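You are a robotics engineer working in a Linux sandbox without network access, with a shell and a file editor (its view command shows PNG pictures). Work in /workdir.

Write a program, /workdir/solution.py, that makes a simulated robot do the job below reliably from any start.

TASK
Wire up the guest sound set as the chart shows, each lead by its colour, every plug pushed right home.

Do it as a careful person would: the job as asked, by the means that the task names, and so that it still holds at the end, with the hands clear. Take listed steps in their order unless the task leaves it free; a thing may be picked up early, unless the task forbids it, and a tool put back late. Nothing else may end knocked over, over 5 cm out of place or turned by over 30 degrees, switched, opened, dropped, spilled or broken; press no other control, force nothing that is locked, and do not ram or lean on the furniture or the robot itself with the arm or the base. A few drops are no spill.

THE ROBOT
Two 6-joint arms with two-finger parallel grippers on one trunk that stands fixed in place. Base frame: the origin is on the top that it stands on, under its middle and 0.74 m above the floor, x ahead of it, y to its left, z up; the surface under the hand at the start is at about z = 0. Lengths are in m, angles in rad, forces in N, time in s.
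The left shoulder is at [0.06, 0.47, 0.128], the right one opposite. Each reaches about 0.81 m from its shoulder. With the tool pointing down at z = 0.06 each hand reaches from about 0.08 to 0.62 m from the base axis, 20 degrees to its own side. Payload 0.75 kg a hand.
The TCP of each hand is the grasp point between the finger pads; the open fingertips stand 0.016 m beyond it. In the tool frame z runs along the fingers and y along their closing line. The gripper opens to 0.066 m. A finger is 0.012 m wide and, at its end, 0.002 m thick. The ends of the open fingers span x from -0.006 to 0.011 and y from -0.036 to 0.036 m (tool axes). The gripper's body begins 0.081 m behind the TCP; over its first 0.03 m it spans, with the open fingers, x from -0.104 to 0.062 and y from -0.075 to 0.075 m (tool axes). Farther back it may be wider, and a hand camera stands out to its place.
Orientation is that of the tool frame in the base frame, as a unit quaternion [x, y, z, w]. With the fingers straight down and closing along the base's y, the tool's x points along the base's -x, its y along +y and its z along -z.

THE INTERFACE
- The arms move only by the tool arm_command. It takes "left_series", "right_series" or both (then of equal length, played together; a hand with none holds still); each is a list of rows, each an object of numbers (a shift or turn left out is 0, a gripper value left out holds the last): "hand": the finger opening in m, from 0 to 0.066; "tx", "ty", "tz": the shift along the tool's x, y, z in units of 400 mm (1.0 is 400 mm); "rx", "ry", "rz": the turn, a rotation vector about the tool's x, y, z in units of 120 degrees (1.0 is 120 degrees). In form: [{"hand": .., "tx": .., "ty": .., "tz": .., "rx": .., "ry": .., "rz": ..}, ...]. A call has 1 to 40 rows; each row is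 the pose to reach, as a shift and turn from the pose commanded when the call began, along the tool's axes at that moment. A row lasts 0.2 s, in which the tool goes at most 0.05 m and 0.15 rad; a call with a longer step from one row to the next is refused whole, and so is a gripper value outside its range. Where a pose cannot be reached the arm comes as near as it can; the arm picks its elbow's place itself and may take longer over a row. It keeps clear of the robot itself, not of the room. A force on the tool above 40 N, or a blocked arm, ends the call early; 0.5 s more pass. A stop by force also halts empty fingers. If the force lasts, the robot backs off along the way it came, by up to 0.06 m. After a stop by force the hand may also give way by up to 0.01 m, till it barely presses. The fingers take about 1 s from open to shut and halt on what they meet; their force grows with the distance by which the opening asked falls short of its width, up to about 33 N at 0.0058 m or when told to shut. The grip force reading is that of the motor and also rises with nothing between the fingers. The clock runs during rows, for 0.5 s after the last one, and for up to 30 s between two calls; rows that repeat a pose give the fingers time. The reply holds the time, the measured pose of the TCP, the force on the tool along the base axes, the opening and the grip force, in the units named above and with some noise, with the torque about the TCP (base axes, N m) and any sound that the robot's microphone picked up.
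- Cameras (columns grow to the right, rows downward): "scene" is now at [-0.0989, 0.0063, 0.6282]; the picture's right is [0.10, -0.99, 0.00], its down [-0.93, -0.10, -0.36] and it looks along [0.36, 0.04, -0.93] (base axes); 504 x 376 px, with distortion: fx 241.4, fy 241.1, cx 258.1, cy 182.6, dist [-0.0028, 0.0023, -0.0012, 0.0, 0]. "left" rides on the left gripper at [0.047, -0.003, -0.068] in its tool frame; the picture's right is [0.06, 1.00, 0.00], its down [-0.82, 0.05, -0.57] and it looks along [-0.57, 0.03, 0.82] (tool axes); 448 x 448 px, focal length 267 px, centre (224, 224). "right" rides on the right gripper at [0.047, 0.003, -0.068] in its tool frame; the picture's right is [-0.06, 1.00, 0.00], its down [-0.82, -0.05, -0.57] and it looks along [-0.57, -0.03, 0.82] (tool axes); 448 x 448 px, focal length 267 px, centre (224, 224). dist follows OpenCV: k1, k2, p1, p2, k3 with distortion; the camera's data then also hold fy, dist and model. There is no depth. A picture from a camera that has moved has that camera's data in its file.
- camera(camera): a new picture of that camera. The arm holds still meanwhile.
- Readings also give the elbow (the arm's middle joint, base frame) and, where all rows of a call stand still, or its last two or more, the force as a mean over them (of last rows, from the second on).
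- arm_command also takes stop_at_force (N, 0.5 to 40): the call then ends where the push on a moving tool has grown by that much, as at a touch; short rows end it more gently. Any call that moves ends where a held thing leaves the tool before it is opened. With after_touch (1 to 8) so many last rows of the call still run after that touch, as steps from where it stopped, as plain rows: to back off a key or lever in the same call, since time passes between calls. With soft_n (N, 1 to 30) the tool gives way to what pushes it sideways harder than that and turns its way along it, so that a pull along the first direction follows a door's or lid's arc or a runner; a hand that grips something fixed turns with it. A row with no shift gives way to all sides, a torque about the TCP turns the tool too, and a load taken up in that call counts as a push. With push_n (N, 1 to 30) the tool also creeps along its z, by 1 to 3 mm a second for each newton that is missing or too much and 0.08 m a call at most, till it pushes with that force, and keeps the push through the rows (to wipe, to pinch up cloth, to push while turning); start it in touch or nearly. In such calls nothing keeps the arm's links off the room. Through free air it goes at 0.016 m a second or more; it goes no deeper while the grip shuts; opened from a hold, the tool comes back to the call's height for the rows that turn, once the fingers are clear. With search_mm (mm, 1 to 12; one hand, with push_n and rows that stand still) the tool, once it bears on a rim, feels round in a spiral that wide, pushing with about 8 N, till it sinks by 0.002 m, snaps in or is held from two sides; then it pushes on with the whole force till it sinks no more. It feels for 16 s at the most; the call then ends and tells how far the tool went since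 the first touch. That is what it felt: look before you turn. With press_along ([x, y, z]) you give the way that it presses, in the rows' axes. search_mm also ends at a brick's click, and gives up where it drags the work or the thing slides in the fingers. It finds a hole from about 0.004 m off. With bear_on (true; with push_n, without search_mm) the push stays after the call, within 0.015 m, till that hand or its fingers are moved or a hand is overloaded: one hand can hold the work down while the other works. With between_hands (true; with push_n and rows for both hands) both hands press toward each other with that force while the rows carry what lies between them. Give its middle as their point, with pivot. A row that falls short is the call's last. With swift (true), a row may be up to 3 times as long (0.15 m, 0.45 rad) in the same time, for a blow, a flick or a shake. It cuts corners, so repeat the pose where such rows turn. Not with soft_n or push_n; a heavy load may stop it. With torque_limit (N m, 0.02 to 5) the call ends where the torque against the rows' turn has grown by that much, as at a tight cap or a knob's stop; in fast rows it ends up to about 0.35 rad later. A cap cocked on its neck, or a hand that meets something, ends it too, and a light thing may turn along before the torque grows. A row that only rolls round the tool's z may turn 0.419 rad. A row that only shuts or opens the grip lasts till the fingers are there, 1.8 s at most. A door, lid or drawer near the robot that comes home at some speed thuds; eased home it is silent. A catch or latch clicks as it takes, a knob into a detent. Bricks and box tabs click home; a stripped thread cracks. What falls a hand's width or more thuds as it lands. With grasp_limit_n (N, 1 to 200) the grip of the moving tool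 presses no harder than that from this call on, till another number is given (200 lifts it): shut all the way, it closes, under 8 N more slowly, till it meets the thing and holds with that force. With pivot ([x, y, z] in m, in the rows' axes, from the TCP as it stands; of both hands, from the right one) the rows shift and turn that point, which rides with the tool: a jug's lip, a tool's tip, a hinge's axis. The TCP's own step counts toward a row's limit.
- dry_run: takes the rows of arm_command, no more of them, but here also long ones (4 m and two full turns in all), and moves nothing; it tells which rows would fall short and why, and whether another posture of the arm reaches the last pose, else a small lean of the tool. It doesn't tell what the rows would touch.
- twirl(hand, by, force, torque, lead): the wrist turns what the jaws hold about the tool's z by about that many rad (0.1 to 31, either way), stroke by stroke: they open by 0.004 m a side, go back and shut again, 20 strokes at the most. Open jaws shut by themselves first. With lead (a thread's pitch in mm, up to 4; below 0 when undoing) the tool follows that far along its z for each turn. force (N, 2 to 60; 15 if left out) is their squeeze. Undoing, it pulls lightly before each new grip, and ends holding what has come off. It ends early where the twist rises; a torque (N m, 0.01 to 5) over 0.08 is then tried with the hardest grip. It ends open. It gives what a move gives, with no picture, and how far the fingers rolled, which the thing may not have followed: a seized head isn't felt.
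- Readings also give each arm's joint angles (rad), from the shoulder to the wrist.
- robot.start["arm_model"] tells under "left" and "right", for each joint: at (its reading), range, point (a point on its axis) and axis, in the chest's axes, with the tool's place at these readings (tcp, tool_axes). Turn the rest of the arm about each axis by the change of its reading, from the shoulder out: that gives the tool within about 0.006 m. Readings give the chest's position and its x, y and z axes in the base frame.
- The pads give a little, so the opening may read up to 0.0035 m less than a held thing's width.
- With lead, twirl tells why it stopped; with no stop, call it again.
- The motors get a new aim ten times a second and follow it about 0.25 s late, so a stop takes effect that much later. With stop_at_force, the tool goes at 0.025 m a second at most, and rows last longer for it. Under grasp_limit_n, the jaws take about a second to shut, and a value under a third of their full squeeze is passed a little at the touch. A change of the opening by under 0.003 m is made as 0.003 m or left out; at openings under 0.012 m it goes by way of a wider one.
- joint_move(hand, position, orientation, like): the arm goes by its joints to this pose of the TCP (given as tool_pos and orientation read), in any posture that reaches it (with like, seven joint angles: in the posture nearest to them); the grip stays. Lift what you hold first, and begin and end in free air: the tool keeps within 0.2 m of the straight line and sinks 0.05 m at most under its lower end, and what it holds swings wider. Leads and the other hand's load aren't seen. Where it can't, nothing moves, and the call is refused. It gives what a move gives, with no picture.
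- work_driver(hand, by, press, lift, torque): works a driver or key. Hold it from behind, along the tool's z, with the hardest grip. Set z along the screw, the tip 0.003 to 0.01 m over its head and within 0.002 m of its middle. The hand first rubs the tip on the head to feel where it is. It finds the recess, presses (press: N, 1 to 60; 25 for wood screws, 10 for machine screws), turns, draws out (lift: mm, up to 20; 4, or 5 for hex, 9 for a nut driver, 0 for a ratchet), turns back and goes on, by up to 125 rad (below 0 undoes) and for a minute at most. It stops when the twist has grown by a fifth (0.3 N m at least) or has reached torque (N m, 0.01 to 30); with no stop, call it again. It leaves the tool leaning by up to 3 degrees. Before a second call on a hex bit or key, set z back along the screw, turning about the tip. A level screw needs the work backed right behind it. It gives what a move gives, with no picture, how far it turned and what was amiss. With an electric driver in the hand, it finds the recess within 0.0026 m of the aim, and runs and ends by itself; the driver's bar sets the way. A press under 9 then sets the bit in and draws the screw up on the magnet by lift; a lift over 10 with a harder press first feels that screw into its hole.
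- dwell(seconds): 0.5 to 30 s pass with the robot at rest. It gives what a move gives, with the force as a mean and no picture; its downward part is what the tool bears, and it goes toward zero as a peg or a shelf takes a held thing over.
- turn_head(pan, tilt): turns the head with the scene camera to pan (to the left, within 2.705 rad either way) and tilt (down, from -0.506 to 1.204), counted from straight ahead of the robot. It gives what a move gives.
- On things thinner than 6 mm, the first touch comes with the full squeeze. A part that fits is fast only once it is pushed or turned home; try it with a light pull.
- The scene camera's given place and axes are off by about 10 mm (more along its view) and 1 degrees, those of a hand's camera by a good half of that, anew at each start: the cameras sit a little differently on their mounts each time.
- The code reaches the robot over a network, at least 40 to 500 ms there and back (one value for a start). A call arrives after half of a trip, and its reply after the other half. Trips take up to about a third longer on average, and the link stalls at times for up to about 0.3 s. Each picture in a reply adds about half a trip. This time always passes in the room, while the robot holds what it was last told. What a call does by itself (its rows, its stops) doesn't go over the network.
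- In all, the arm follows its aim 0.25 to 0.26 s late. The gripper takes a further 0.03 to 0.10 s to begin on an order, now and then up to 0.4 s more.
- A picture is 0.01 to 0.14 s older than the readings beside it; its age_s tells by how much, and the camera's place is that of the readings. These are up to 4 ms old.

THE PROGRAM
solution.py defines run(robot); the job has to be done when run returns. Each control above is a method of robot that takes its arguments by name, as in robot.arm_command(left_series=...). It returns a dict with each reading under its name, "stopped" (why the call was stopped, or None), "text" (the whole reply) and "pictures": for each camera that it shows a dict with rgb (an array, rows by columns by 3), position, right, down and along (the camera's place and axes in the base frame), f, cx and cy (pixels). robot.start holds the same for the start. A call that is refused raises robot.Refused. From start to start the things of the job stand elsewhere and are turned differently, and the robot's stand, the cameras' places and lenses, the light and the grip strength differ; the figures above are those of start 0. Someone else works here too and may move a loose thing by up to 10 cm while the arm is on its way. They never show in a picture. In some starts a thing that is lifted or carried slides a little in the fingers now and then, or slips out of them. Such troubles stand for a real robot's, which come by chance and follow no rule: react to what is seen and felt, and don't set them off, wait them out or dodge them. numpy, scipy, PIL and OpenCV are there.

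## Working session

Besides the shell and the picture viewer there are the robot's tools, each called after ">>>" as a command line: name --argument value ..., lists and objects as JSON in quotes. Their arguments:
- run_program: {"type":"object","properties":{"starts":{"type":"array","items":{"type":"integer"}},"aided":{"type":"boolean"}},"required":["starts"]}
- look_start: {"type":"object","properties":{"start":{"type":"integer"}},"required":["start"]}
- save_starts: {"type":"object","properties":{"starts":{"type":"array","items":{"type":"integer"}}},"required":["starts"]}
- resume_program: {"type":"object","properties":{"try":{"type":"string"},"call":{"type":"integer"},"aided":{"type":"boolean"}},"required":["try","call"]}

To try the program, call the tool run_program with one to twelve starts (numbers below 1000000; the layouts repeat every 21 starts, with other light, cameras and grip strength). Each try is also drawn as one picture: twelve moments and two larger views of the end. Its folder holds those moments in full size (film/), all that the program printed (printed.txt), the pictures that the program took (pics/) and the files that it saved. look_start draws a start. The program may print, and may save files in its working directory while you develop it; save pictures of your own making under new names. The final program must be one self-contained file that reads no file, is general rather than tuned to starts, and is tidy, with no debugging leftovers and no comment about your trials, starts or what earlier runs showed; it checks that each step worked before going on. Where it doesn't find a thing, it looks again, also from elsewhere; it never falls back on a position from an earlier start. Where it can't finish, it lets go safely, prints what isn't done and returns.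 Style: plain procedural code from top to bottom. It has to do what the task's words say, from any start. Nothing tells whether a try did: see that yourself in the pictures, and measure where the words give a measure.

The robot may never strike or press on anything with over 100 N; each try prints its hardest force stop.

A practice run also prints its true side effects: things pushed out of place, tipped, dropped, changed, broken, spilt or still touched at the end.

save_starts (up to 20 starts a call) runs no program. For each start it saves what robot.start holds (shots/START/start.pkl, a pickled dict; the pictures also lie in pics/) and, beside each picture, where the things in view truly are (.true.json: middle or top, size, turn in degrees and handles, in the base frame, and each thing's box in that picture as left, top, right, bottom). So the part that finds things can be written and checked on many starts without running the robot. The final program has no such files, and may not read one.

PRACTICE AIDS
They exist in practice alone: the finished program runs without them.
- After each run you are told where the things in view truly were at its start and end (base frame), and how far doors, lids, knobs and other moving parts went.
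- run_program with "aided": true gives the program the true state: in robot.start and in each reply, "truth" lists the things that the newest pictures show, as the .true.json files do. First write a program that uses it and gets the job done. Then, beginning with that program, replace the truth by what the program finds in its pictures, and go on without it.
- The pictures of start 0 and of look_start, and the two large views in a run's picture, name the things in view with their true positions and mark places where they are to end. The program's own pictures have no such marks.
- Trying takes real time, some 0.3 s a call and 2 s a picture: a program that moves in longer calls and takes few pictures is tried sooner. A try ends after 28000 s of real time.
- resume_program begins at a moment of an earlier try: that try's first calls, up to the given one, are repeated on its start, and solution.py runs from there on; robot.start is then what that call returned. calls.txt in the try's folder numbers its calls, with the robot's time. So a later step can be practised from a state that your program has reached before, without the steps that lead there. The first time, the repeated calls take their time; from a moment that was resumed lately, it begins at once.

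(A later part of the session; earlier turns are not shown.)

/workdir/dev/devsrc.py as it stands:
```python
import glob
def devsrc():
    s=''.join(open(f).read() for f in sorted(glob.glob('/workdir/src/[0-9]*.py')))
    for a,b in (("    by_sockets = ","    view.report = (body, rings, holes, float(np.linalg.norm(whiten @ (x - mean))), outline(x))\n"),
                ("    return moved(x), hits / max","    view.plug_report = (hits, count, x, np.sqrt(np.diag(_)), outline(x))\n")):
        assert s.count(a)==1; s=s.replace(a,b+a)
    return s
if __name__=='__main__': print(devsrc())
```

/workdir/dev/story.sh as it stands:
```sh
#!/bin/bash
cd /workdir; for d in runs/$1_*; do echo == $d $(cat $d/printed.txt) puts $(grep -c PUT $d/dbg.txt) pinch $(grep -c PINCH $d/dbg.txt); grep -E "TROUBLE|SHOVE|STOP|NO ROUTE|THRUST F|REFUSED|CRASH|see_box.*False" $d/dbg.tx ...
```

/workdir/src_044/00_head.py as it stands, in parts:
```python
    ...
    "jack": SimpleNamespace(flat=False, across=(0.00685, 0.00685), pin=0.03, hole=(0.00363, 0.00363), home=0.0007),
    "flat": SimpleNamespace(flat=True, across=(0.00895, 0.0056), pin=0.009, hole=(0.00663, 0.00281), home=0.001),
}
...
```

```bash
cd /workdir; sed -n 520,622p solution.py; sed -n 1000,1100p solution.py; ls runs/045_start635207/pics | tail -12; tail -30 runs/045_start635207/calls.txt | cut -c1-200
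```

```text
# ---------------------------------------------------------------- where the hands and the boxes are
# One filter holds each joint's offset from its reading and each box's x, y and heading.

def new_bot(robot):
    bot = SimpleNamespace(robot=robot, jobs=[], overview=None, trouble=None, pushed=False, scene_shift=np.zeros(3),
                          state=np.zeros(12 + 3 * len(BOXES)), cov=np.eye(12 + 3 * len(BOXES)))
    bot.arms = {name: new_arm(bot, name) for name in ("left", "right")}
    bot.boxes = {name: SimpleNamespace(name=name, seated_at=None, slots=12 + 3 * i + np.arange(3), **sizes)
                 for i, (name, sizes) in enumerate(BOXES.items())}
    note(bot, robot.start)
    for arm in bot.arms.values():
        arm.aim = arm.q
        place = forward(arm, np.array([arm.at[0], 0.2, 1.6, 0.0, 1.3, 1.1]))[2][:3]
        loose = np.diag(np.radians([2.0, 2.0, 2.0, 4.0, 2.5, 3.5]) ** -2)
        bot.cov[np.ix_(arm.slots, arm.slots)] = np.linalg.inv(loose + place.T @ place / 0.009 ** 2)
    return bot


def loosen(bot, slots, spread):
    bot.cov[slots, slots] += np.square(spread)


def set_box(bot, box, place, spread):
    bot.state[box.slots] = place
    bot.cov[box.slots, :] = bot.cov[:, box.slots] = 0.0
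    loosen(bot, box.slots, spread)


def box_pose(place):
    return np.array([place[0], place[1], 0.0]), turn(UP * place[2])


def socket_pose(bot, box, y):
    p, R = box_pose(bot.state[box.slots])
    return p + R @ [0.0, y, SOCKET_HEIGHT], R


def camera_pose(arm, q):
    p, R = forward(arm, q)[:2]
    return p + R @ arm.mount[0], R @ arm.mount[1]


def hand_view(bot, arm, picture):
    view = make_view(picture)
    view.q, view.wood, view.hidden = arm.q, arm.wood, finger_mask(view, arm.mount, arm.gap)
    view.p, view.R = camera_pose(arm, true_joints(bot, arm))
    swing = 0.0 if arm.seen_at is None else np.abs(arm.q - arm.seen_at).max()
    loosen(bot, arm.slots, 0.0007 + 0.004 * min(1.0, swing / 0.4))
    arm.seen_at = arm.q
    return view


def look(bot, arm):
    return hand_view(bot, arm, bot.robot.camera(camera=arm.name)["pictures"][arm.name])


def box_outline(box, R, t, plugged=()):
    """Silhouette, socket rings and socket holes of a box whose frame is R, t in the camera's frame."""
    rings, holes = [], []
    for _, y, kind in box.sockets:
        centre, (wide, high) = t + R @ [0.0, y, SOCKET_HEIGHT], KINDS[kind].hole
        rings.append(circle(centre, R[:, 1], R[:, 2], box.ring, 28))
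        if KINDS[kind].flat:
            for a, b, count in ((wide * R[:, 1], high * R[:, 2], 6), (0.7 * high * R[:, 2], wide * R[:, 1], 2)):
                holes += [straight_edge(centre + s * b - 0.85 * a, centre + s * b + 0.85 * a, s * b, count) for s in (1, -1)]
        else:
            holes.append(circle(centre, R[:, 1], R[:, 2], wide, 12))
    body = rounded_box(R, t, [0.0, -box.width / 2, 0.0], [BOX_DEPTH, box.width / 2, box.height], BOX_ROUNDING,
                       (12, int(box.width / 0.006), 10))
    parts = [body, joined(rings), joined(holes)]
    for job in plugged:
        centre = t + R @ [0.0, job.y, SOCKET_HEIGHT]
        parts = [clear_of(part, centre, centre - 0.04 * R[:, 0], job.kind.across[0] + 0.001) for part in parts]
    return parts


def see_box(bot, arm, view, box, draws=3000):
    """Fits a box to a hand's picture and, if it fits, takes that into the filter."""
    slots = np.r_[arm.slots, box.slots]
    mean, cov = bot.state[slots], bot.cov[np.ix_(slots, slots)]
    whiten = np.linalg.inv(np.linalg.cholesky(cov))

    def outline(x):
        (eye, axes), (p, R) = camera_pose(arm, view.q + x[:6]), box_pose(x[6:])
        return box_outline(box, axes.T @ R, axes.T @ (p - eye), [job for job in bot.jobs if job.inside and job.box is box])

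    light = view.smooth.mean(2)
    groups = [(view.smooth, False, 9, 1.0), (light, True, 5, 0.5), (-light, True, 8, 0.7)]
    found = [fit_outline(view, outline, groups, start, lambda x: whiten @ (x - mean), (5, 4, 3, 2, 2), view.hidden)
             for start in search_outline(view, edge_grain(np.sqrt(view.smooth), view.hidden), outline, mean, cov, draws)]
    x, after, (body, rings, holes) = max(found, key=lambda fit: sum(2 * hits - count for hits, count in fit[2]))
    by_sockets = body[0] >= 0.6 * body[1] - 6 and rings[0] + holes[0] >= max(7, 0.55 * (rings[1] + holes[1]))
    if not by_sockets and body[0] < max(45, 0.82 * body[1]):
        return False
    gain = bot.cov[:, slots] @ whiten.T @ whiten
    bot.state = bot.state + gain @ (x - mean)
    bot.cov = bot.cov + gain @ (after - cov) @ gain.T
    view.p, view.R = camera_pose(arm, view.q + x[:6])
    return True




# ---------------------------------------------------------------- the boxes

def calibrate_hand(bot, arm):
    """Finds how the hand's camera sits on its mount, and its colour cast, over the bare table."""
    for x, y, heading in ((0.2, 0.22, -0.6), (0.22, 0.15, -1.2), (0.24, 0.28, -0.2)):
        travel(bot, arm, [(np.array([x, y * arm.side, 0.15]), tool_axes(heading * arm.side, -0.1))], 0.034)
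        view = make_view(bot.robot.camera(camera=arm.name)["pictures"][arm.name])
        given = arm.R.T @ (view.p - arm.p), arm.R.T @ view.R
        arm.mount, arm.wood = fit_mount(view, given, arm.gap), table_colour(view)
        if arm.mount is not None:
            return
    arm.mount = given


def spot_boxes(bot):
    """The boxes' places as the head sees them, with both arms out of its way."""
    for arm in bot.arms.values():
        park(bot, arm)
    for pan, tilt in HEAD_POSES:
        bot.robot.turn_head(pan=pan, tilt=tilt)
        places = find_boxes(bot, scene_view(bot))
        if places is not None:
            return places
    raise Trouble("the five boxes are not to be seen")


def survey(bot, arm, box, y=0.0):
    """Measures a box with the empty hand's camera; if it is not where it was, the head looks for it first."""
    for back, up, again in ((0.05, 0.07, False), (0.07, 0.12, False), (0.07, 0.1, True), (0.09, 0.09, False)):
        if again:
            set_box(bot, box, spot_boxes(bot)[box.name] + bot.scene_shift, [0.01, 0.01, 0.05])
        p, R = socket_pose(bot, box, y)
        poses = [(p + R @ [-back, -aside * arm.side, up + rise],
                  tool_axes(heading_of(R[:, 0]) + 7 * aside * arm.side, tilt, lean))
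                 for rise in (0.0, 0.03) for aside in (0.0, 0.03, 0.06) for tilt, lean in leanings((8, 0, -7), (0, 10))]
        if travel(bot, arm, poses, 0.06) is not None:
            view = look(bot, arm)
            if see_box(bot, arm, view, box, 30000):
                return view
            loosen(bot, box.slots, [0.012, 0.012, 0.06])
    raise Trouble("the %s is not to be found" % box.name)


def push_box(bot, arm, box, aside, goal):
    """Pushes a box's front with the open fingertips, so far aside of its middle, toward a goal; then measures it anew."""
    (p, R), heading, gap = box_pose(bot.state[box.slots]), bot.state[box.slots][2], 0.045
    course, facing = np.clip([heading_of(goal - p), 0.0], heading - 0.45, heading + 0.45)
    way, offset, before = level(course), aside * R[:, 1], 0.012 + 0.03 * abs(heading - facing)
    axes = [tool_axes(facing, tilt, lean) for tilt, lean in leanings((26, 22), (0, 7, 14, 21))]
    poses = [(p + offset - before * way + UP * (height + gap / 2 * abs(tool[2, 1])) - tool @ PAD, tool)
             for height in (0.024, 0.046) for tool in axes]
    if travel(bot, arm, poses, gap, 0.002) is not None:
        thrust(bot, arm, tool_pose(bot, arm), PAD, way, 0.008, before + (goal - p) @ way, box.push)
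        end, tool = tool_pose(bot, arm)
        set_box(bot, box, [*(end + tool @ FINGER[1] - offset)[:2], facing], [0.004, 0.01, 0.07])
        shift(bot, arm, 0.012 * UP - 0.018 * level(facing))
        survey(bot, arm, box)


def seat(bot, arm, box):
    """Slides a box back against the rail, so that it stands firm when a plug is pushed in.

    One that was drawn out of the row first goes toward its place. If it ends askew, it is pushed again nearer to the
    corner that stands out.
    """
    if box.seated_at is not None and abs(bot.state[box.slots][1] - box.seated_at[1]) > 0.012:
        push_box(bot, arm, box, 0.0, box_pose(box.seated_at - [0.02, 0.0, 0.0])[0])
    for aside in (0.0, 0.01, 0.016):
        x, y, heading = bot.state[box.slots]
        if aside and abs(heading) < 0.07:
            break
        push_box(bot, arm, box, aside * np.sign(heading), np.array([x + 0.14, y, 0.0]))
    box.seated_at = bot.state[box.slots]


def is_seated(bot, box):
    return box.seated_at is not None and np.all(np.abs(bot.state[box.slots] - box.seated_at) < [0.018, 0.03, 0.1])


def prepare(bot):
    """Finds the boxes, reads the chart, has each arm learn its camera and its own errors, and seats the boxes."""
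    places = spot_boxes(bot)
    for name, box in bot.boxes.items():
        set_box(bot, box, places[name], [0.007, 0.008, 0.045])
    for axis in (12, 13):
        bot.cov[axis::3, axis::3] += 0.013 ** 2
    bot.jobs, bot.scene_shift = read_chart(bot), np.zeros(3)
    for arm, names in zip(bot.arms.values(), (("mic preamp", "audio interface", "jingle player"),
                                              ("headphone amp", "field recorder"))):
        calibrate_hand(bot, arm)
        for name in names:
            survey(bot, arm, bot.boxes[name])
            bot.scene_shift += (bot.state[bot.boxes[name].slots] - places[name]) * [1, 1, 0] / len(places)
        for name in names:
            seat(bot, arm, bot.boxes[name])
        park(bot, arm)


# ---------------------------------------------------------------- taking a plug
483_left.json
483_left.png
485_left.json
485_left.png
488_right.json
488_right.png
490_right.json
490_right.png
492_right.json
492_right.png
494_right.json
494_right.png
417 661.5 s arm_command
418 662.7 s arm_command
419 664.1 s arm_command
420 665.5 s arm_command
421 666.7 s arm_command
422 667.9 s arm_command
423 669.7 s arm_command
424 671.0 s arm_command
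425 672.5 s arm_command
426 674.6 s arm_command
427 675.0 s camera
428 679.6 s arm_command
429 682.7 s arm_command
430 683.1 s camera
431 686.1 s arm_command
432 686.4 s camera
433 689.6 s arm_command
434 690.0 s camera
435 692.5 s arm_command
436 693.0 s camera
437 697.7 s arm_command
438 700.9 s arm_command
439 701.3 s camera
440 704.5 s arm_command
441 704.9 s camera
442 708.1 s arm_command
443 708.5 s camera
444 711.1 s arm_command
445 711.5 s camera
446 716.4 s arm_command
```

```bash
cd /workdir; cp -r src src_045; sed -i 's/hole=(0.00663, 0.00281), home=0.001)/hole=(0.00663, 0.00281), home=0.0006)/' src/00_head.py; grep -n "home=" src/00_head.py; cat dev/mk.sh; cat dev/full.py; cat src/[0-9]*.py > /tmp/new.py; diff /tmp/new.py final_045.py
```

```text
45:    "mini": SimpleNamespace(flat=False, across=(0.0059, 0.0059), pin=0.014, hole=(0.00219, 0.00219), home=0.0006),
46:    "jack": SimpleNamespace(flat=False, across=(0.00685, 0.00685), pin=0.03, hole=(0.00363, 0.00363), home=0.0007),
47:    "flat": SimpleNamespace(flat=True, across=(0.00895, 0.0056), pin=0.009, hole=(0.00663, 0.00281), home=0.0006),
#!/bin/bash
cd /workdir; (python3 dev/devsrc.py; cat dev/logger.py "$@") > solution.py; python3 -m py_compile solution.py && rm -rf __pycache__
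_run=run
def run(robot):
    robot=Spy(robot)
    try: _run(robot); robot.camera(camera='scene')
    except Exception: dbg('CRASH',traceback.format_exc()); raise
    finally: dump()
47c47
<     "flat": SimpleNamespace(flat=True, across=(0.00895, 0.0056), pin=0.009, hole=(0.00663, 0.00281), home=0.0006),
---
>     "flat": SimpleNamespace(flat=True, across=(0.00895, 0.0056), pin=0.009, hole=(0.00663, 0.00281), home=0.001),
```

```bash
cd /workdir; dev/mk.sh dev/full.py; grep -n "home=0.0006" solution.py
```

```text
45:    "mini": SimpleNamespace(flat=False, across=(0.0059, 0.0059), pin=0.014, hole=(0.00219, 0.00219), home=0.0006),
47:    "flat": SimpleNamespace(flat=True, across=(0.00895, 0.0056), pin=0.009, hole=(0.00663, 0.00281), home=0.0006),
```

>>> run_program --starts '[900001,900002,900003,900004,900005,900006,900007,900008,900009,900010,900011,900012]'

```text
start 900001: the program ran to its end; ended at 772 s after 505 calls; force stops 0; side effects: none; picture: runs/047_start900001/film.png
truly, at the start (base frame, m): yellow lead middle [0.099, 0.192, 0.003]; yellow plug middle [0.097, 0.048, 0.006], turned -172.0 degrees; yellow plug middle [0.139, 0.054, 0.006], turned -172.0 degrees; red lead middle [0.219, 0.258, 0.003]; red plug middle [0.219, 0.106, 0.007], turned -172.0 degrees; red plug middle [0.26, 0.112, 0.007], turned -172.0 degrees; blue lead middle [0.297, -0.187, 0.041]; blue plug middle [0.254, -0.06, 0.007], turned -5.0 degrees; blue plug middle [0.297, -0.064, 0.007], turned -5.0 degrees; purple lead middle [0.211, -0.165, 0.003]; purple plug middle [0.131, -0.049, 0.006], turned 26.0 degrees; purple plug middle [0.169, -0.03, 0.006], turned 26.0 degrees; mic preamp middle [0.37, 0.199, 0.037], turned -90.0 degrees; headphone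 amp middle [0.34, -0.186, 0.037], turned -99.0 degrees; audio interface middle [0.38, 0.01, 0.039], turned -90.0 degrees; wiring chart middle [0.536, -0.045, 0.139], turned -91.0 degrees
truly, at the end (base frame, m): yellow lead middle [0.19, 0.21, 0.012]; yellow plug middle [0.318, 0.095, 0.03], turned -90.0 degrees; yellow plug middle [0.317, 0.337, 0.03], turned -90.0 degrees; red lead middle [0.19, 0.14, 0.014]; red plug middle [0.326, 0.04, 0.03], turned -90.0 degrees; red plug middle [0.326, 0.199, 0.03], turned -90.0 degrees; blue lead middle [0.213, -0.158, 0.027]; blue plug middle [0.326, -0.02, 0.03], turned -90.0 degrees; blue plug middle [0.326, -0.187, 0.03], turned -90.0 degrees; purple lead middle [0.192, -0.205, 0.014]; purple plug middle [0.316, -0.075, 0.03], turned -90.0 degrees; purple plug middle [0.315, -0.334, 0.03], turned -91.0 degrees; field recorder middle [0.38, -0.334, 0.031], turned -90.0 degrees; jingle player middle [0.381, 0.337, 0.032], turned -90.0 degrees; headphone amp middle [0.381, -0.187, 0.037], turned -90.0 degrees; mic preamp middle [0.381, 0.2, 0.037], turned -90.0 degrees

start 900002: the program ran to its end; ended at 802 s after 458 calls; force stops 0; side effects: none; picture: runs/047_start900002/film.png
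truly, at the start (base frame, m): yellow lead middle [0.256, 0.185, 0.003]; yellow plug middle [0.226, 0.042, 0.006], turned 177.0 degrees; yellow plug middle [0.268, 0.043, 0.006], turned 177.0 degrees; red lead middle [0.29, 0.29, 0.004]; red plug middle [0.265, 0.141, 0.007], turned 176.0 degrees; red plug middle [0.306, 0.139, 0.007], turned 177.0 degrees; blue lead middle [0.312, -0.188, 0.003]; blue plug middle [0.254, -0.049, 0.007], turned 16.0 degrees; blue plug middle [0.294, -0.036, 0.007], turned 17.0 degrees; purple lead middle [0.188, -0.185, 0.003]; purple plug middle [0.149, -0.049, 0.006], turned 8.0 degrees; purple plug middle [0.191, -0.044, 0.006], turned 8.0 degrees; headphone amp middle [0.425, -0.184, 0.037], turned -93.0 degrees; audio interface middle [0.401, 0.015, 0.039], turned -80.0 degrees; mic preamp middle [0.43, 0.205, 0.037], turned -90.0 degrees; field recorder middle [0.409, -0.317, 0.031], turned -93.0 degrees
truly, at the end (base frame, m): yellow lead middle [0.24, 0.218, 0.014]; yellow plug middle [0.368, 0.105, 0.03], turned -90.0 degrees; yellow plug middle [0.368, 0.335, 0.03], turned -90.0 degrees; red lead middle [0.25, 0.178, 0.013]; red plug middle [0.376, 0.05, 0.03], turned -90.0 degrees; red plug middle [0.376, 0.205, 0.03], turned -90.0 degrees; blue lead middle [0.242, -0.118, 0.014]; blue plug middle [0.376, -0.01, 0.03], turned -90.0 degrees; blue plug middle [0.376, -0.186, 0.03], turned -90.0 degrees; purple lead middle [0.242, -0.186, 0.012]; purple plug middle [0.365, -0.065, 0.03], turned -90.0 degrees; purple plug middle [0.366, -0.32, 0.03], turned -90.0 degrees; jingle player middle [0.431, 0.335, 0.032], turned -90.0 degrees; field recorder middle [0.431, -0.32, 0.031], turned -90.0 degrees; mic preamp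 middle [0.431, 0.205, 0.037], turned -90.0 degrees; headphone amp middle [0.431, -0.186, 0.037], turned -90.0 degrees

start 900003: the program ran to its end; ended at 746 s after 478 calls; force stops 0; side effects: none; picture: runs/047_start900003/film.png
truly, at the start (base frame, m): yellow lead middle [0.228, 0.192, 0.003]; yellow plug middle [0.199, 0.064, 0.006], turned 154.0 degrees; yellow plug middle [0.236, 0.046, 0.006], turned 154.0 degrees; red lead middle [0.256, 0.329, 0.003]; red plug middle [0.253, 0.182, 0.007], turned 178.0 degrees; red plug middle [0.295, 0.181, 0.007], turned 178.0 degrees; blue lead middle [0.232, -0.186, 0.003]; blue plug middle [0.217, -0.035, 0.007], turned -2.0 degrees; blue plug middle [0.259, -0.037, 0.007], turned -2.0 degrees; purple lead middle [0.144, -0.119, 0.003]; purple plug middle [0.108, 0.018, 0.006], turned 6.0 degrees; purple plug middle [0.15, 0.022, 0.006], turned 6.0 degrees; mic preamp middle [0.355, 0.309, 0.037], turned -81.0 degrees; field recorder middle [0.361, -0.2, 0.031], turned -91.0 degrees; jingle player middle [0.38, 0.435, 0.032], turned -90.0 degrees; audio interface middle [0.38, 0.11, 0.039], turned -90.0 degrees
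truly, at the end (base frame, m): yellow lead middle [0.192, 0.302, 0.014]; yellow plug middle [0.318, 0.195, 0.03], turned -90.0 degrees; yellow plug middle [0.317, 0.435, 0.03], turned -90.0 degrees; red lead middle [0.182, 0.225, 0.011]; red plug middle [0.326, 0.14, 0.03], turned -90.0 degrees; red plug middle [0.326, 0.309, 0.03], turned -90.0 degrees; blue lead middle [0.181, 0.003, 0.013]; blue plug middle [0.326, 0.08, 0.03], turned -90.0 degrees; blue plug middle [0.326, -0.076, 0.03], turned -90.0 degrees; purple lead middle [0.188, -0.089, 0.013]; purple plug middle [0.315, 0.025, 0.03], turned -90.0 degrees; purple plug middle [0.315, -0.199, 0.03], turned -91.0 degrees; jingle player middle [0.381, 0.435, 0.032], turned -90.0 degrees; mic preamp middle [0.381, 0.309, 0.037], turned -90.0 degrees; field recorder middle [0.381, -0.199, 0.031], turned -90.0 degrees; audio interface middle [0.381, 0.11, 0.039], turned -90.0 degrees

start 900004: the program ran to its end; ended at 946 s after 646 calls; force stops 0; side effects: none; picture: runs/047_start900004/film.png
truly, at the start (base frame, m): yellow lead middle [0.142, 0.188, 0.003]; yellow plug middle [0.189, 0.052, 0.006], turned -153.0 degrees; yellow plug middle [0.226, 0.071, 0.006], turned -152.0 degrees; red lead middle [0.346, 0.276, 0.003]; red plug middle [0.325, 0.126, 0.007], turned -180.0 degrees; red plug middle [0.367, 0.126, 0.007], turned -180.0 degrees; blue lead middle [0.314, -0.194, 0.003]; blue plug middle [0.352, -0.047, 0.007], turned -22.0 degrees; blue plug middle [0.391, -0.063, 0.007], turned -22.0 degrees; purple lead middle [0.192, -0.251, 0.003]; purple plug middle [0.232, -0.115, 0.006], turned -25.0 degrees; purple plug middle [0.27, -0.133, 0.006], turned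 -25.0 degrees; headphone amp middle [0.467, -0.173, 0.037], turned -90.0 degrees; mic preamp middle [0.464, 0.209, 0.037], turned -84.0 degrees; audio interface middle [0.48, 0.01, 0.039], turned -90.0 degrees; field recorder middle [0.458, -0.311, 0.031], turned -106.0 degrees
truly, at the end (base frame, m): yellow lead middle [0.292, 0.225, 0.014]; yellow plug middle [0.418, 0.095, 0.03], turned -90.0 degrees; yellow plug middle [0.418, 0.353, 0.03], turned -90.0 degrees; red lead middle [0.282, 0.126, 0.012]; red plug middle [0.426, 0.04, 0.03], turned -90.0 degrees; red plug middle [0.426, 0.209, 0.03], turned -90.0 degrees; blue lead middle [0.281, -0.095, 0.013]; blue plug middle [0.426, -0.02, 0.03], turned -90.0 degrees; blue plug middle [0.426, -0.173, 0.03], turned -90.0 degrees; purple lead middle [0.291, -0.199, 0.011]; purple plug middle [0.415, -0.075, 0.03], turned -90.0 degrees; purple plug middle [0.415, -0.322, 0.029], turned -90.0 degrees; jingle player middle [0.481, 0.353, 0.032], turned -90.0 degrees; field recorder middle [0.481, -0.323, 0.031], turned -90.0 degrees; mic preamp middle [0.481, 0.209, 0.037], turned -90.0 degrees; headphone amp middle [0.481, -0.173, 0.037], turned -90.0 degrees

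start 900005: the program ran to its end; ended at 642 s after 481 calls; force stops 0; side effects: none; picture: runs/047_start900005/film.png
truly, at the start (base frame, m): yellow lead middle [0.18, 0.202, 0.003]; yellow plug middle [0.174, 0.058, 0.006], turned -174.0 degrees; yellow plug middle [0.216, 0.063, 0.006], turned -174.0 degrees; red lead middle [0.309, 0.282, 0.003]; red plug middle [0.263, 0.137, 0.007], turned 171.0 degrees; red plug middle [0.304, 0.13, 0.007], turned 171.0 degrees; blue lead middle [0.308, -0.255, 0.003]; blue plug middle [0.271, -0.117, 0.007], turned 22.0 degrees; blue plug middle [0.31, -0.101, 0.007], turned 22.0 degrees; purple lead middle [0.162, -0.183, 0.003]; purple plug middle [0.152, -0.042, 0.006], turned -4.0 degrees; purple plug middle [0.194, -0.045, 0.006], turned -4.0 degrees; mic preamp middle [0.402, 0.198, 0.037], turned -85.0 degrees; audio interface middle [0.424, 0.003, 0.039], turned -92.0 degrees; headphone amp middle [0.423, -0.184, 0.037], turned -87.0 degrees; field recorder middle [0.383, -0.314, 0.031], turned -95.0 degrees
truly, at the end (base frame, m): yellow lead middle [0.242, 0.215, 0.013]; yellow plug middle [0.368, 0.087, 0.03], turned -90.0 degrees; yellow plug middle [0.368, 0.341, 0.03], turned -90.0 degrees; red lead middle [0.231, 0.118, 0.014]; red plug middle [0.376, 0.032, 0.03], turned -90.0 degrees; red plug middle [0.376, 0.198, 0.03], turned -90.0 degrees; blue lead middle [0.241, -0.121, 0.014]; blue plug middle [0.376, -0.028, 0.03], turned -90.0 degrees; blue plug middle [0.376, -0.184, 0.03], turned -90.0 degrees; purple lead middle [0.239, -0.192, 0.012]; purple plug middle [0.365, -0.083, 0.03], turned -90.0 degrees; purple plug middle [0.365, -0.317, 0.03], turned -90.0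 degrees; field recorder middle [0.431, -0.317, 0.031], turned -90.0 degrees; jingle player middle [0.431, 0.341, 0.032], turned -90.0 degrees; mic preamp middle [0.431, 0.198, 0.037], turned -90.0 degrees; headphone amp middle [0.431, -0.184, 0.037], turned -90.0 degrees

start 900006: the program ran to its end; ended at 739 s after 458 calls; force stops 0; side effects: none; picture: runs/047_start900006/film.png
truly, at the start (base frame, m): yellow lead middle [0.205, 0.333, 0.003]; yellow plug middle [0.177, 0.191, 0.006], turned 178.0 degrees; yellow plug middle [0.219, 0.19, 0.006], turned 175.0 degrees; red lead middle [0.249, 0.237, 0.004]; red plug middle [0.275, 0.088, 0.007], turned -163.0 degrees; red plug middle [0.314, 0.101, 0.007], turned -157.0 degrees; blue lead middle [0.29, -0.211, 0.003]; blue plug middle [0.291, -0.059, 0.007], turned -8.0 degrees; blue plug middle [0.333, -0.065, 0.007], turned -8.0 degrees; purple lead middle [0.124, -0.144, 0.003]; purple plug middle [0.139, -0.003, 0.006], turned -15.0 degrees; purple plug middle [0.179, -0.014, 0.006], turned -15.0 degrees; mic preamp middle [0.386, 0.25, 0.037], turned -97.0 degrees; audio interface middle [0.418, 0.06, 0.039], turned -90.0 degrees; headphone amp middle [0.428, -0.134, 0.037], turned -92.0 degrees; jingle player middle [0.4, 0.392, 0.032], turned -67.0 degrees
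truly, at the end (base frame, m): yellow lead middle [0.244, 0.267, 0.014]; yellow plug middle [0.368, 0.145, 0.03], turned -90.0 degrees; yellow plug middle [0.368, 0.406, 0.03], turned -89.0 degrees; red lead middle [0.25, 0.219, 0.013]; red plug middle [0.376, 0.09, 0.03], turned -90.0 degrees; red plug middle [0.376, 0.248, 0.03], turned -90.0 degrees; blue lead middle [0.232, -0.055, 0.012]; blue plug middle [0.376, 0.03, 0.03], turned -90.0 degrees; blue plug middle [0.376, -0.135, 0.03], turned -90.0 degrees; purple lead middle [0.242, -0.153, 0.014]; purple plug middle [0.365, -0.025, 0.03], turned -90.0 degrees; purple plug middle [0.365, -0.28, 0.03], turned -91.0 degrees; jingle player middle [0.431, 0.407, 0.032], turned -90.0 degrees; field recorder middle [0.431, -0.28, 0.031], turned -90.0 degrees; mic preamp middle [0.431, 0.248, 0.037], turned -90.0 degrees; headphone amp middle [0.431, -0.135, 0.037], turned -90.0 degrees

start 900007: the program ran to its end; ended at 624 s after 453 calls; force stops 0; side effects: none; picture: runs/047_start900007/film.png
truly, at the start (base frame, m): yellow lead middle [0.128, 0.184, 0.003]; yellow plug middle [0.078, 0.049, 0.006], turned 168.0 degrees; yellow plug middle [0.119, 0.04, 0.006], turned 168.0 degrees; red lead middle [0.231, 0.249, 0.003]; red plug middle [0.223, 0.098, 0.007], turned -175.0 degrees; red plug middle [0.265, 0.101, 0.007], turned -175.0 degrees; blue lead middle [0.241, -0.229, 0.003]; blue plug middle [0.209, -0.08, 0.007], turned 4.0 degrees; blue plug middle [0.251, -0.077, 0.007], turned 4.0 degrees; purple lead middle [0.108, -0.174, 0.003]; purple plug middle [0.128, -0.035, 0.006], turned -16.0 degrees; purple plug middle [0.168, -0.046, 0.006], turned -16.0 degrees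; headphone amp middle [0.356, -0.185, 0.037], turned -92.0 degrees; mic preamp middle [0.38, 0.205, 0.037], turned -90.0 degrees; audio interface middle [0.348, 0.017, 0.039], turned -87.0 degrees; field recorder middle [0.35, -0.315, 0.031], turned -90.0 degrees
truly, at the end (base frame, m): yellow lead middle [0.189, 0.217, 0.014]; yellow plug middle [0.318, 0.098, 0.03], turned -90.0 degrees; yellow plug middle [0.318, 0.334, 0.03], turned -90.0 degrees; red lead middle [0.182, 0.126, 0.012]; red plug middle [0.326, 0.042, 0.03], turned -90.0 degrees; red plug middle [0.326, 0.205, 0.03], turned -90.0 degrees; blue lead middle [0.191, -0.123, 0.014]; blue plug middle [0.326, -0.018, 0.03], turned -90.0 degrees; blue plug middle [0.326, -0.184, 0.03], turned -90.0 degrees; purple lead middle [0.19, -0.187, 0.013]; purple plug middle [0.315, -0.073, 0.03], turned -90.0 degrees; purple plug middle [0.315, -0.315, 0.03], turned -90.0 degrees; jingle player middle [0.381, 0.334, 0.032], turned -90.0 degrees; field recorder middle [0.381, -0.315, 0.031], turned -90.0 degrees; mic preamp middle [0.381, 0.205, 0.037], turned -90.0 degrees; headphone amp middle [0.381, -0.185, 0.037], turned -90.0 degrees

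start 900008: the program ran to its end; ended at 669 s after 468 calls; force stops 0; side effects: none; picture: runs/047_start900008/film.png
truly, at the start (base frame, m): yellow lead middle [0.103, 0.204, 0.003]; yellow plug middle [0.1, 0.06, 0.006], turned -173.0 degrees; yellow plug middle [0.141, 0.065, 0.006], turned -173.0 degrees; red lead middle [0.26, 0.219, 0.003]; red plug middle [0.214, 0.074, 0.007], turned 171.0 degrees; red plug middle [0.255, 0.067, 0.007], turned 171.0 degrees; blue lead middle [0.235, -0.183, 0.004]; blue plug middle [0.2, -0.038, 0.007], turned 11.0 degrees; blue plug middle [0.242, -0.03, 0.007], turned 11.0 degrees; purple lead middle [0.191, -0.237, 0.003]; purple plug middle [0.11, -0.122, 0.006], turned 27.0 degrees; purple plug middle [0.147, -0.103, 0.006], turned 27.0 degrees; headphone amp middle [0.373, -0.182, 0.037], turned -86.0 degrees; mic preamp middle [0.358, 0.196, 0.037], turned -88.0 degrees; audio interface middle [0.346, 0.008, 0.039], turned -96.0 degrees; wiring chart middle [0.537, 0.036, 0.139], turned -88.0 degrees
truly, at the end (base frame, m): yellow lead middle [0.19, 0.208, 0.012]; yellow plug middle [0.318, 0.091, 0.03], turned -90.0 degrees; yellow plug middle [0.318, 0.337, 0.03], turned -90.0 degrees; red lead middle [0.19, 0.138, 0.014]; red plug middle [0.326, 0.036, 0.03], turned -90.0 degrees; red plug middle [0.326, 0.196, 0.03], turned -90.0 degrees; blue lead middle [0.181, -0.095, 0.013]; blue plug middle [0.326, -0.024, 0.03], turned -90.0 degrees; blue plug middle [0.326, -0.18, 0.03], turned -90.0 degrees; purple lead middle [0.189, -0.197, 0.012]; purple plug middle [0.315, -0.079, 0.03], turned -90.0 degrees; purple plug middle [0.316, -0.312, 0.03], turned -90.0 degrees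; jingle player middle [0.381, 0.337, 0.032], turned -90.0 degrees; field recorder middle [0.381, -0.312, 0.031], turned -90.0 degrees; mic preamp middle [0.381, 0.195, 0.037], turned -90.0 degrees; headphone amp middle [0.381, -0.18, 0.037], turned -90.0 degrees

start 900009: the program ran to its end; ended at 913 s after 609 calls; force stops 0; side effects: none; picture: runs/047_start900009/film.png
truly, at the start (base frame, m): yellow lead middle [0.129, 0.25, 0.003]; yellow plug middle [0.134, 0.106, 0.006], turned -170.0 degrees; yellow plug middle [0.175, 0.113, 0.006], turned -170.0 degrees; red lead middle [0.231, 0.188, 0.003]; red plug middle [0.248, 0.038, 0.007], turned -166.0 degrees; red plug middle [0.288, 0.048, 0.007], turned -165.0 degrees; blue lead middle [0.217, -0.299, 0.003]; blue plug middle [0.23, -0.148, 0.007], turned -13.0 degrees; blue plug middle [0.272, -0.157, 0.007], turned -13.0 degrees; purple lead middle [0.107, -0.198, 0.003]; purple plug middle [0.096, -0.057, 0.006], turned -4.0 degrees; purple plug middle [0.138, -0.061, 0.006], turned -4.0 degrees; mic preamp middle [0.322, 0.21, 0.037], turned -88.0 degrees; headphone amp middle [0.359, -0.178, 0.037], turned -99.0 degrees; audio interface middle [0.379, 0.014, 0.039], turned -90.0 degrees; jingle player middle [0.366, 0.334, 0.032], turned -85.0 degrees
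truly, at the end (base frame, m): yellow lead middle [0.189, 0.217, 0.013]; yellow plug middle [0.318, 0.099, 0.03], turned -90.0 degrees; yellow plug middle [0.318, 0.335, 0.03], turned -90.0 degrees; red lead middle [0.194, 0.119, 0.013]; red plug middle [0.326, 0.208, 0.03], turned -90.0 degrees; red plug middle [0.326, 0.044, 0.03], turned -90.0 degrees; blue lead middle [0.191, -0.12, 0.014]; blue plug middle [0.326, -0.016, 0.03], turned -90.0 degrees; blue plug middle [0.325, -0.18, 0.03], turned -90.0 degrees; purple lead middle [0.191, -0.19, 0.013]; purple plug middle [0.315, -0.071, 0.03], turned -90.0 degrees; purple plug middle [0.315, -0.325, 0.03], turned -92.0 degrees; jingle player middle [0.381, 0.335, 0.032], turned -90.0 degrees; field recorder middle [0.381, -0.325, 0.031], turned -90.0 degrees; mic preamp middle [0.381, 0.208, 0.037], turned -90.0 degrees; headphone amp middle [0.38, -0.18, 0.037], turned -90.0 degrees

start 900010: the program ran to its end; ended at 579 s after 455 calls; force stops 0; side effects: none; picture: runs/047_start900010/film.png
truly, at the start (base frame, m): yellow lead middle [0.152, 0.25, 0.005]; yellow plug middle [0.093, 0.123, 0.006], turned 168.0 degrees; yellow plug middle [0.134, 0.104, 0.006], turned 174.0 degrees; red lead middle [0.187, 0.213, 0.004]; red plug middle [0.225, 0.067, 0.007], turned -160.0 degrees; red plug middle [0.264, 0.082, 0.007], turned -155.0 degrees; blue lead middle [0.278, -0.223, 0.005]; blue plug middle [0.252, -0.078, 0.007], turned 10.0 degrees; blue plug middle [0.294, -0.07, 0.007], turned 10.0 degrees; purple lead middle [0.167, -0.169, 0.003]; purple plug middle [0.098, -0.046, 0.006], turned 21.0 degrees; purple plug middle [0.137, -0.031, 0.006], turned 21.0 degrees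; headphone amp middle [0.363, -0.184, 0.037], turned -98.0 degrees; mic preamp middle [0.368, 0.188, 0.037], turned -90.0 degrees; audio interface middle [0.379, 0.006, 0.039], turned -89.0 degrees; jingle player middle [0.354, 0.314, 0.032], turned -90.0 degrees
truly, at the end (base frame, m): yellow lead middle [0.188, 0.204, 0.012]; yellow plug middle [0.318, 0.091, 0.03], turned -90.0 degrees; yellow plug middle [0.318, 0.314, 0.03], turned -90.0 degrees; red lead middle [0.181, 0.113, 0.013]; red plug middle [0.326, 0.036, 0.03], turned -90.0 degrees; red plug middle [0.326, 0.188, 0.03], turned -90.0 degrees; blue lead middle [0.191, -0.133, 0.017]; blue plug middle [0.326, -0.024, 0.03], turned -90.0 degrees; blue plug middle [0.326, -0.188, 0.03], turned -90.0 degrees; purple lead middle [0.189, -0.191, 0.012]; purple plug middle [0.315, -0.079, 0.03], turned -90.0 degrees; purple plug middle [0.316, -0.315, 0.03], turned -90.0 degrees; jingle player middle [0.381, 0.314, 0.032], turned -90.0 degrees; field recorder middle [0.381, -0.315, 0.031], turned -90.0 degrees; mic preamp middle [0.381, 0.188, 0.037], turned -90.0 degrees; headphone amp middle [0.381, -0.188, 0.037], turned -90.0 degrees

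start 900011: the program ran to its end; ended at 714 s after 504 calls; force stops 0; side effects: none; picture: runs/047_start900011/film.png
truly, at the start (base frame, m): yellow lead middle [0.159, 0.226, 0.003]; yellow plug middle [0.14, 0.083, 0.006], turned -179.0 degrees; yellow plug middle [0.182, 0.084, 0.006], turned -179.0 degrees; red lead middle [0.253, 0.255, 0.003]; red plug middle [0.22, 0.107, 0.007], turned 175.0 degrees; red plug middle [0.261, 0.103, 0.007], turned 175.0 degrees; blue lead middle [0.181, -0.188, 0.004]; blue plug middle [0.214, -0.041, 0.007], turned -15.0 degrees; blue plug middle [0.253, -0.054, 0.007], turned -21.0 degrees; purple lead middle [0.124, -0.131, 0.004]; purple plug middle [0.078, 0.003, 0.006], turned 11.0 degrees; purple plug middle [0.12, 0.01, 0.006], turned 7.0 degrees; mic preamp middle [0.333, 0.211, 0.037], turned -79.0 degrees; audio interface middle [0.354, 0.015, 0.039], turned -85.0 degrees; headphone amp middle [0.344, -0.188, 0.037], turned -83.0 degrees; jingle player middle [0.362, 0.342, 0.032], turned -85.0 degrees
truly, at the end (base frame, m): yellow lead middle [0.19, 0.223, 0.012]; yellow plug middle [0.318, 0.101, 0.03], turned -90.0 degrees; yellow plug middle [0.318, 0.343, 0.03], turned -90.0 degrees; red lead middle [0.182, 0.128, 0.013]; red plug middle [0.326, 0.046, 0.03], turned -90.0 degrees; red plug middle [0.326, 0.214, 0.03], turned -90.0 degrees; blue lead middle [0.229, -0.17, 0.014]; blue plug middle [0.326, -0.014, 0.03], turned -90.0 degrees; blue plug middle [0.326, -0.187, 0.03], turned -90.0 degrees; purple lead middle [0.213, -0.188, 0.019]; purple plug middle [0.315, -0.069, 0.03], turned -90.0 degrees; purple plug middle [0.315, -0.323, 0.03], turned -92.0 degrees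; jingle player middle [0.381, 0.343, 0.032], turned -90.0 degrees; field recorder middle [0.38, -0.323, 0.031], turned -90.0 degrees; mic preamp middle [0.381, 0.215, 0.037], turned -90.0 degrees; headphone amp middle [0.381, -0.187, 0.037], turned -90.0 degrees

start 900012: the program ran to its end; ended at 606 s after 462 calls; force stops 0; side effects: none; picture: runs/047_start900012/film.png
truly, at the start (base frame, m): yellow lead middle [0.128, 0.241, 0.003]; yellow plug middle [0.102, 0.1, 0.006], turned 178.0 degrees; yellow plug middle [0.143, 0.098, 0.006], turned 178.0 degrees; red lead middle [0.226, 0.307, 0.003]; red plug middle [0.216, 0.156, 0.007], turned -176.0 degrees; red plug middle [0.257, 0.159, 0.007], turned -176.0 degrees; blue lead middle [0.208, -0.204, 0.003]; blue plug middle [0.198, -0.05, 0.007], turned -14.0 degrees; blue plug middle [0.239, -0.06, 0.007], turned -14.0 degrees; purple lead middle [0.077, -0.259, 0.003]; purple plug middle [0.128, -0.128, 0.006], turned -30.0 degrees; purple plug middle [0.165, -0.149, 0.006], turned -30.0 degrees; mic preamp middle [0.363, 0.205, 0.037], turned -91.0 degrees; headphone amp middle [0.346, -0.191, 0.037], turned -92.0 degrees; jingle player middle [0.326, 0.331, 0.032], turned -97.0 degrees; audio interface middle [0.361, 0.018, 0.039], turned -86.0 degrees
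truly, at the end (base frame, m): yellow lead middle [0.188, 0.218, 0.012]; yellow plug middle [0.318, 0.104, 0.03], turned -90.0 degrees; yellow plug middle [0.318, 0.331, 0.03], turned -90.0 degrees; red lead middle [0.181, 0.128, 0.013]; red plug middle [0.326, 0.049, 0.03], turned -90.0 degrees; red plug middle [0.325, 0.205, 0.03], turned -90.0 degrees; blue lead middle [0.183, -0.109, 0.013]; blue plug middle [0.326, -0.011, 0.03], turned -90.0 degrees; blue plug middle [0.326, -0.191, 0.03], turned -90.0 degrees; purple lead middle [0.193, -0.197, 0.013]; purple plug middle [0.315, -0.066, 0.03], turned -90.0 degrees; purple plug middle [0.315, -0.325, 0.03], turned -90.0 degrees; field recorder middle [0.381, -0.325, 0.031], turned -90.0 degrees; jingle player middle [0.381, 0.331, 0.032], turned -90.0 degrees; mic preamp middle [0.38, 0.205, 0.037], turned -90.0 degrees; headphone amp middle [0.381, -0.191, 0.037], turned -90.0 degrees
```

```bash
cd /workdir; dev/story.sh 047; echo; for d in runs/047_*; do echo $d $(grep -i "inspect" $d/dbg.txt | grep -i purple | tail -2 | cut -c1-120); done | head -30
```

```text
== runs/047_start900001 puts 2 pinch 0
[465] SHOVE
[480] STOP stopped in row 2 (right hand): the arm was blocked; the commanded pose is now the measured one
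[481]   THRUST False
== runs/047_start900002 puts 1 pinch 0
== runs/047_start900003 puts 1 pinch 0
== runs/047_start900004 puts 0 pinch 0
[295] see_box field recorder False ((42, 55), (0, 3), (0, 0)) 2.1 [ 427.4 -307.4   -1.2]
[297] SHOVE
[300] TROUBLE in close_on the fingers missed the purple plug
[304] SHOVE
[304] NO ROUTE
[304] TROUBLE in shove the right hand has no free way to the field recorder
[308] SHOVE
[323]   THRUST False
[474] SHOVE
[487]   THRUST False
[493] SHOVE
[506]   THRUST False
[528] SHOVE
[541]   THRUST False
[547] SHOVE
[560]   THRUST False
[566] SHOVE
[579]   THRUST False
[607] SHOVE
[622]   THRUST False
== runs/047_start900005 puts 0 pinch 0
[394] see_box field recorder False ((61, 75), (3, 3), (0, 0)) 0.5 [ 378.9 -318.     0.8]
[437]   THRUST False
[438] see_box audio interface False ((5, 17), (1, 1), (0, 0)) 0.9 [380.3   1.1   0.2]
== runs/047_start900006 puts 0 pinch 0
== runs/047_start900007 puts 0 pinch 0
== runs/047_start900008 puts 1 pinch 0
== runs/047_start900009 puts 7 pinch 0
[150] see_box mic preamp False ((3, 17), (15, 15), (12, 12)) 0.2 [324.6 209.    0. ]
[150] see_box mic preamp False ((2, 17), (15, 15), (12, 12)) 0.2 [324.6 209.    0. ]
[150] TROUBLE in watch the mic preamp is not where it was
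[169] see_box mic preamp False ((2, 15), (19, 19), (12, 12)) 0.6 [326.3 208.2  -0.1]
[169] see_box mic preamp False ((2, 16), (19, 19), (12, 12)) 0.2 [326.3 208.2  -0.1]
[169] TROUBLE in watch the mic preamp is not where it was
[189] see_box mic preamp False ((4, 17), (18, 18), (12, 12)) 0.6 [327.3 208.3   0.1]
[189] see_box mic preamp False ((3, 17), (18, 18), (12, 12)) 0.3 [327.3 208.3   0.1]
[189] TROUBLE in watch the mic preamp is not where it was
[352] see_box field recorder False ((45, 67), (0, 3), (0, 0)) 2.6 [ 328.6 -319.3   -0.9]
[508] see_box mic preamp False ((3, 20), (18, 18), (12, 12)) 0.4 [326.  209.4   0.6]
[508] see_box mic preamp False ((2, 19), (18, 18), (12, 12)) 0.2 [326.  209.4   0.6]
[508] TROUBLE in watch the mic preamp is not where it was
[527] see_box mic preamp False ((3, 16), (15, 15), (12, 12)) 0.4 [326.8 209.2   0.6]
[527] see_box mic preamp False ((2, 16), (15, 15), (12, 12)) 0.2 [326.8 209.2   0.6]
[527] TROUBLE in watch the mic preamp is not where it was
== runs/047_start900010 puts 0 pinch 0
[341]   THRUST False
[342] see_box headphone amp False ((6, 21), (0, 0), (0, 0)) 0.7 [ 325.6 -177.6    0.4]
== runs/047_start900011 puts 1 pinch 0
[302] see_box field recorder False ((53, 66), (4, 4), (0, 0)) 1.4 [ 330.3 -323.8    0.1]
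[384] STOP stopped in row 2 (right hand): the arm was blocked; the commanded pose is now the measured one
[385]   THRUST False
== runs/047_start900012 puts 0 pinch 0

runs/047_start900001 [497] INSPECT purple field recorder True out 0.1 (62, 62) [] [] [503] INSPECT purple audio interface True out 0.3 (62, 62) [] []
runs/047_start900002 [450] INSPECT purple field recorder True out -0.1 (62, 62) [] [] [456] INSPECT purple audio interface True out 0.5 (62, 62) [] []
runs/047_start900003 [470] INSPECT purple field recorder True out 0.1 (62, 62) [] [] [476] INSPECT purple audio interface True out 0.1 (62, 62) [] []
runs/047_start900004 [638] INSPECT purple field recorder True out 1.0 (62, 62) [] [] [644] INSPECT purple audio interface True out 0.2 (62, 62) [] []
runs/047_start900005 [473] INSPECT purple field recorder True out 0.3 (43, 43) [] [] [479] INSPECT purple audio interface True out 0.2 (62, 62) [] []
runs/047_start900006 [450] INSPECT purple field recorder True out -0.1 (62, 62) [] [] [456] INSPECT purple audio interface True out 0.3 (62, 62) [] []
runs/047_start900007 [445] INSPECT purple field recorder True out -0.1 (62, 62) [] [] [451] INSPECT purple audio interface True out 0.3 (62, 62) [] []
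runs/047_start900008 [460] INSPECT purple field recorder True out 0.0 (62, 62) [] [] [466] INSPECT purple audio interface True out 0.5 (62, 62) [] []
runs/047_start900009 [601] INSPECT purple field recorder True out 0.2 (62, 62) [] [] [607] INSPECT purple audio interface True out 0.3 (62, 62) [] []
runs/047_start900010 [447] INSPECT purple field recorder True out 0.0 (62, 62) [] [] [453] INSPECT purple audio interface True out 0.3 (48, 48) [] []
runs/047_start900011 [496] INSPECT purple field recorder True out 0.5 (62, 62) [] [] [502] INSPECT purple audio interface True out 0.2 (62, 62) [] []
runs/047_start900012 [454] INSPECT purple field recorder True out 0.0 (44, 44) [] [] [460] INSPECT purple audio interface True out 0.3 (48, 48) [] []
```

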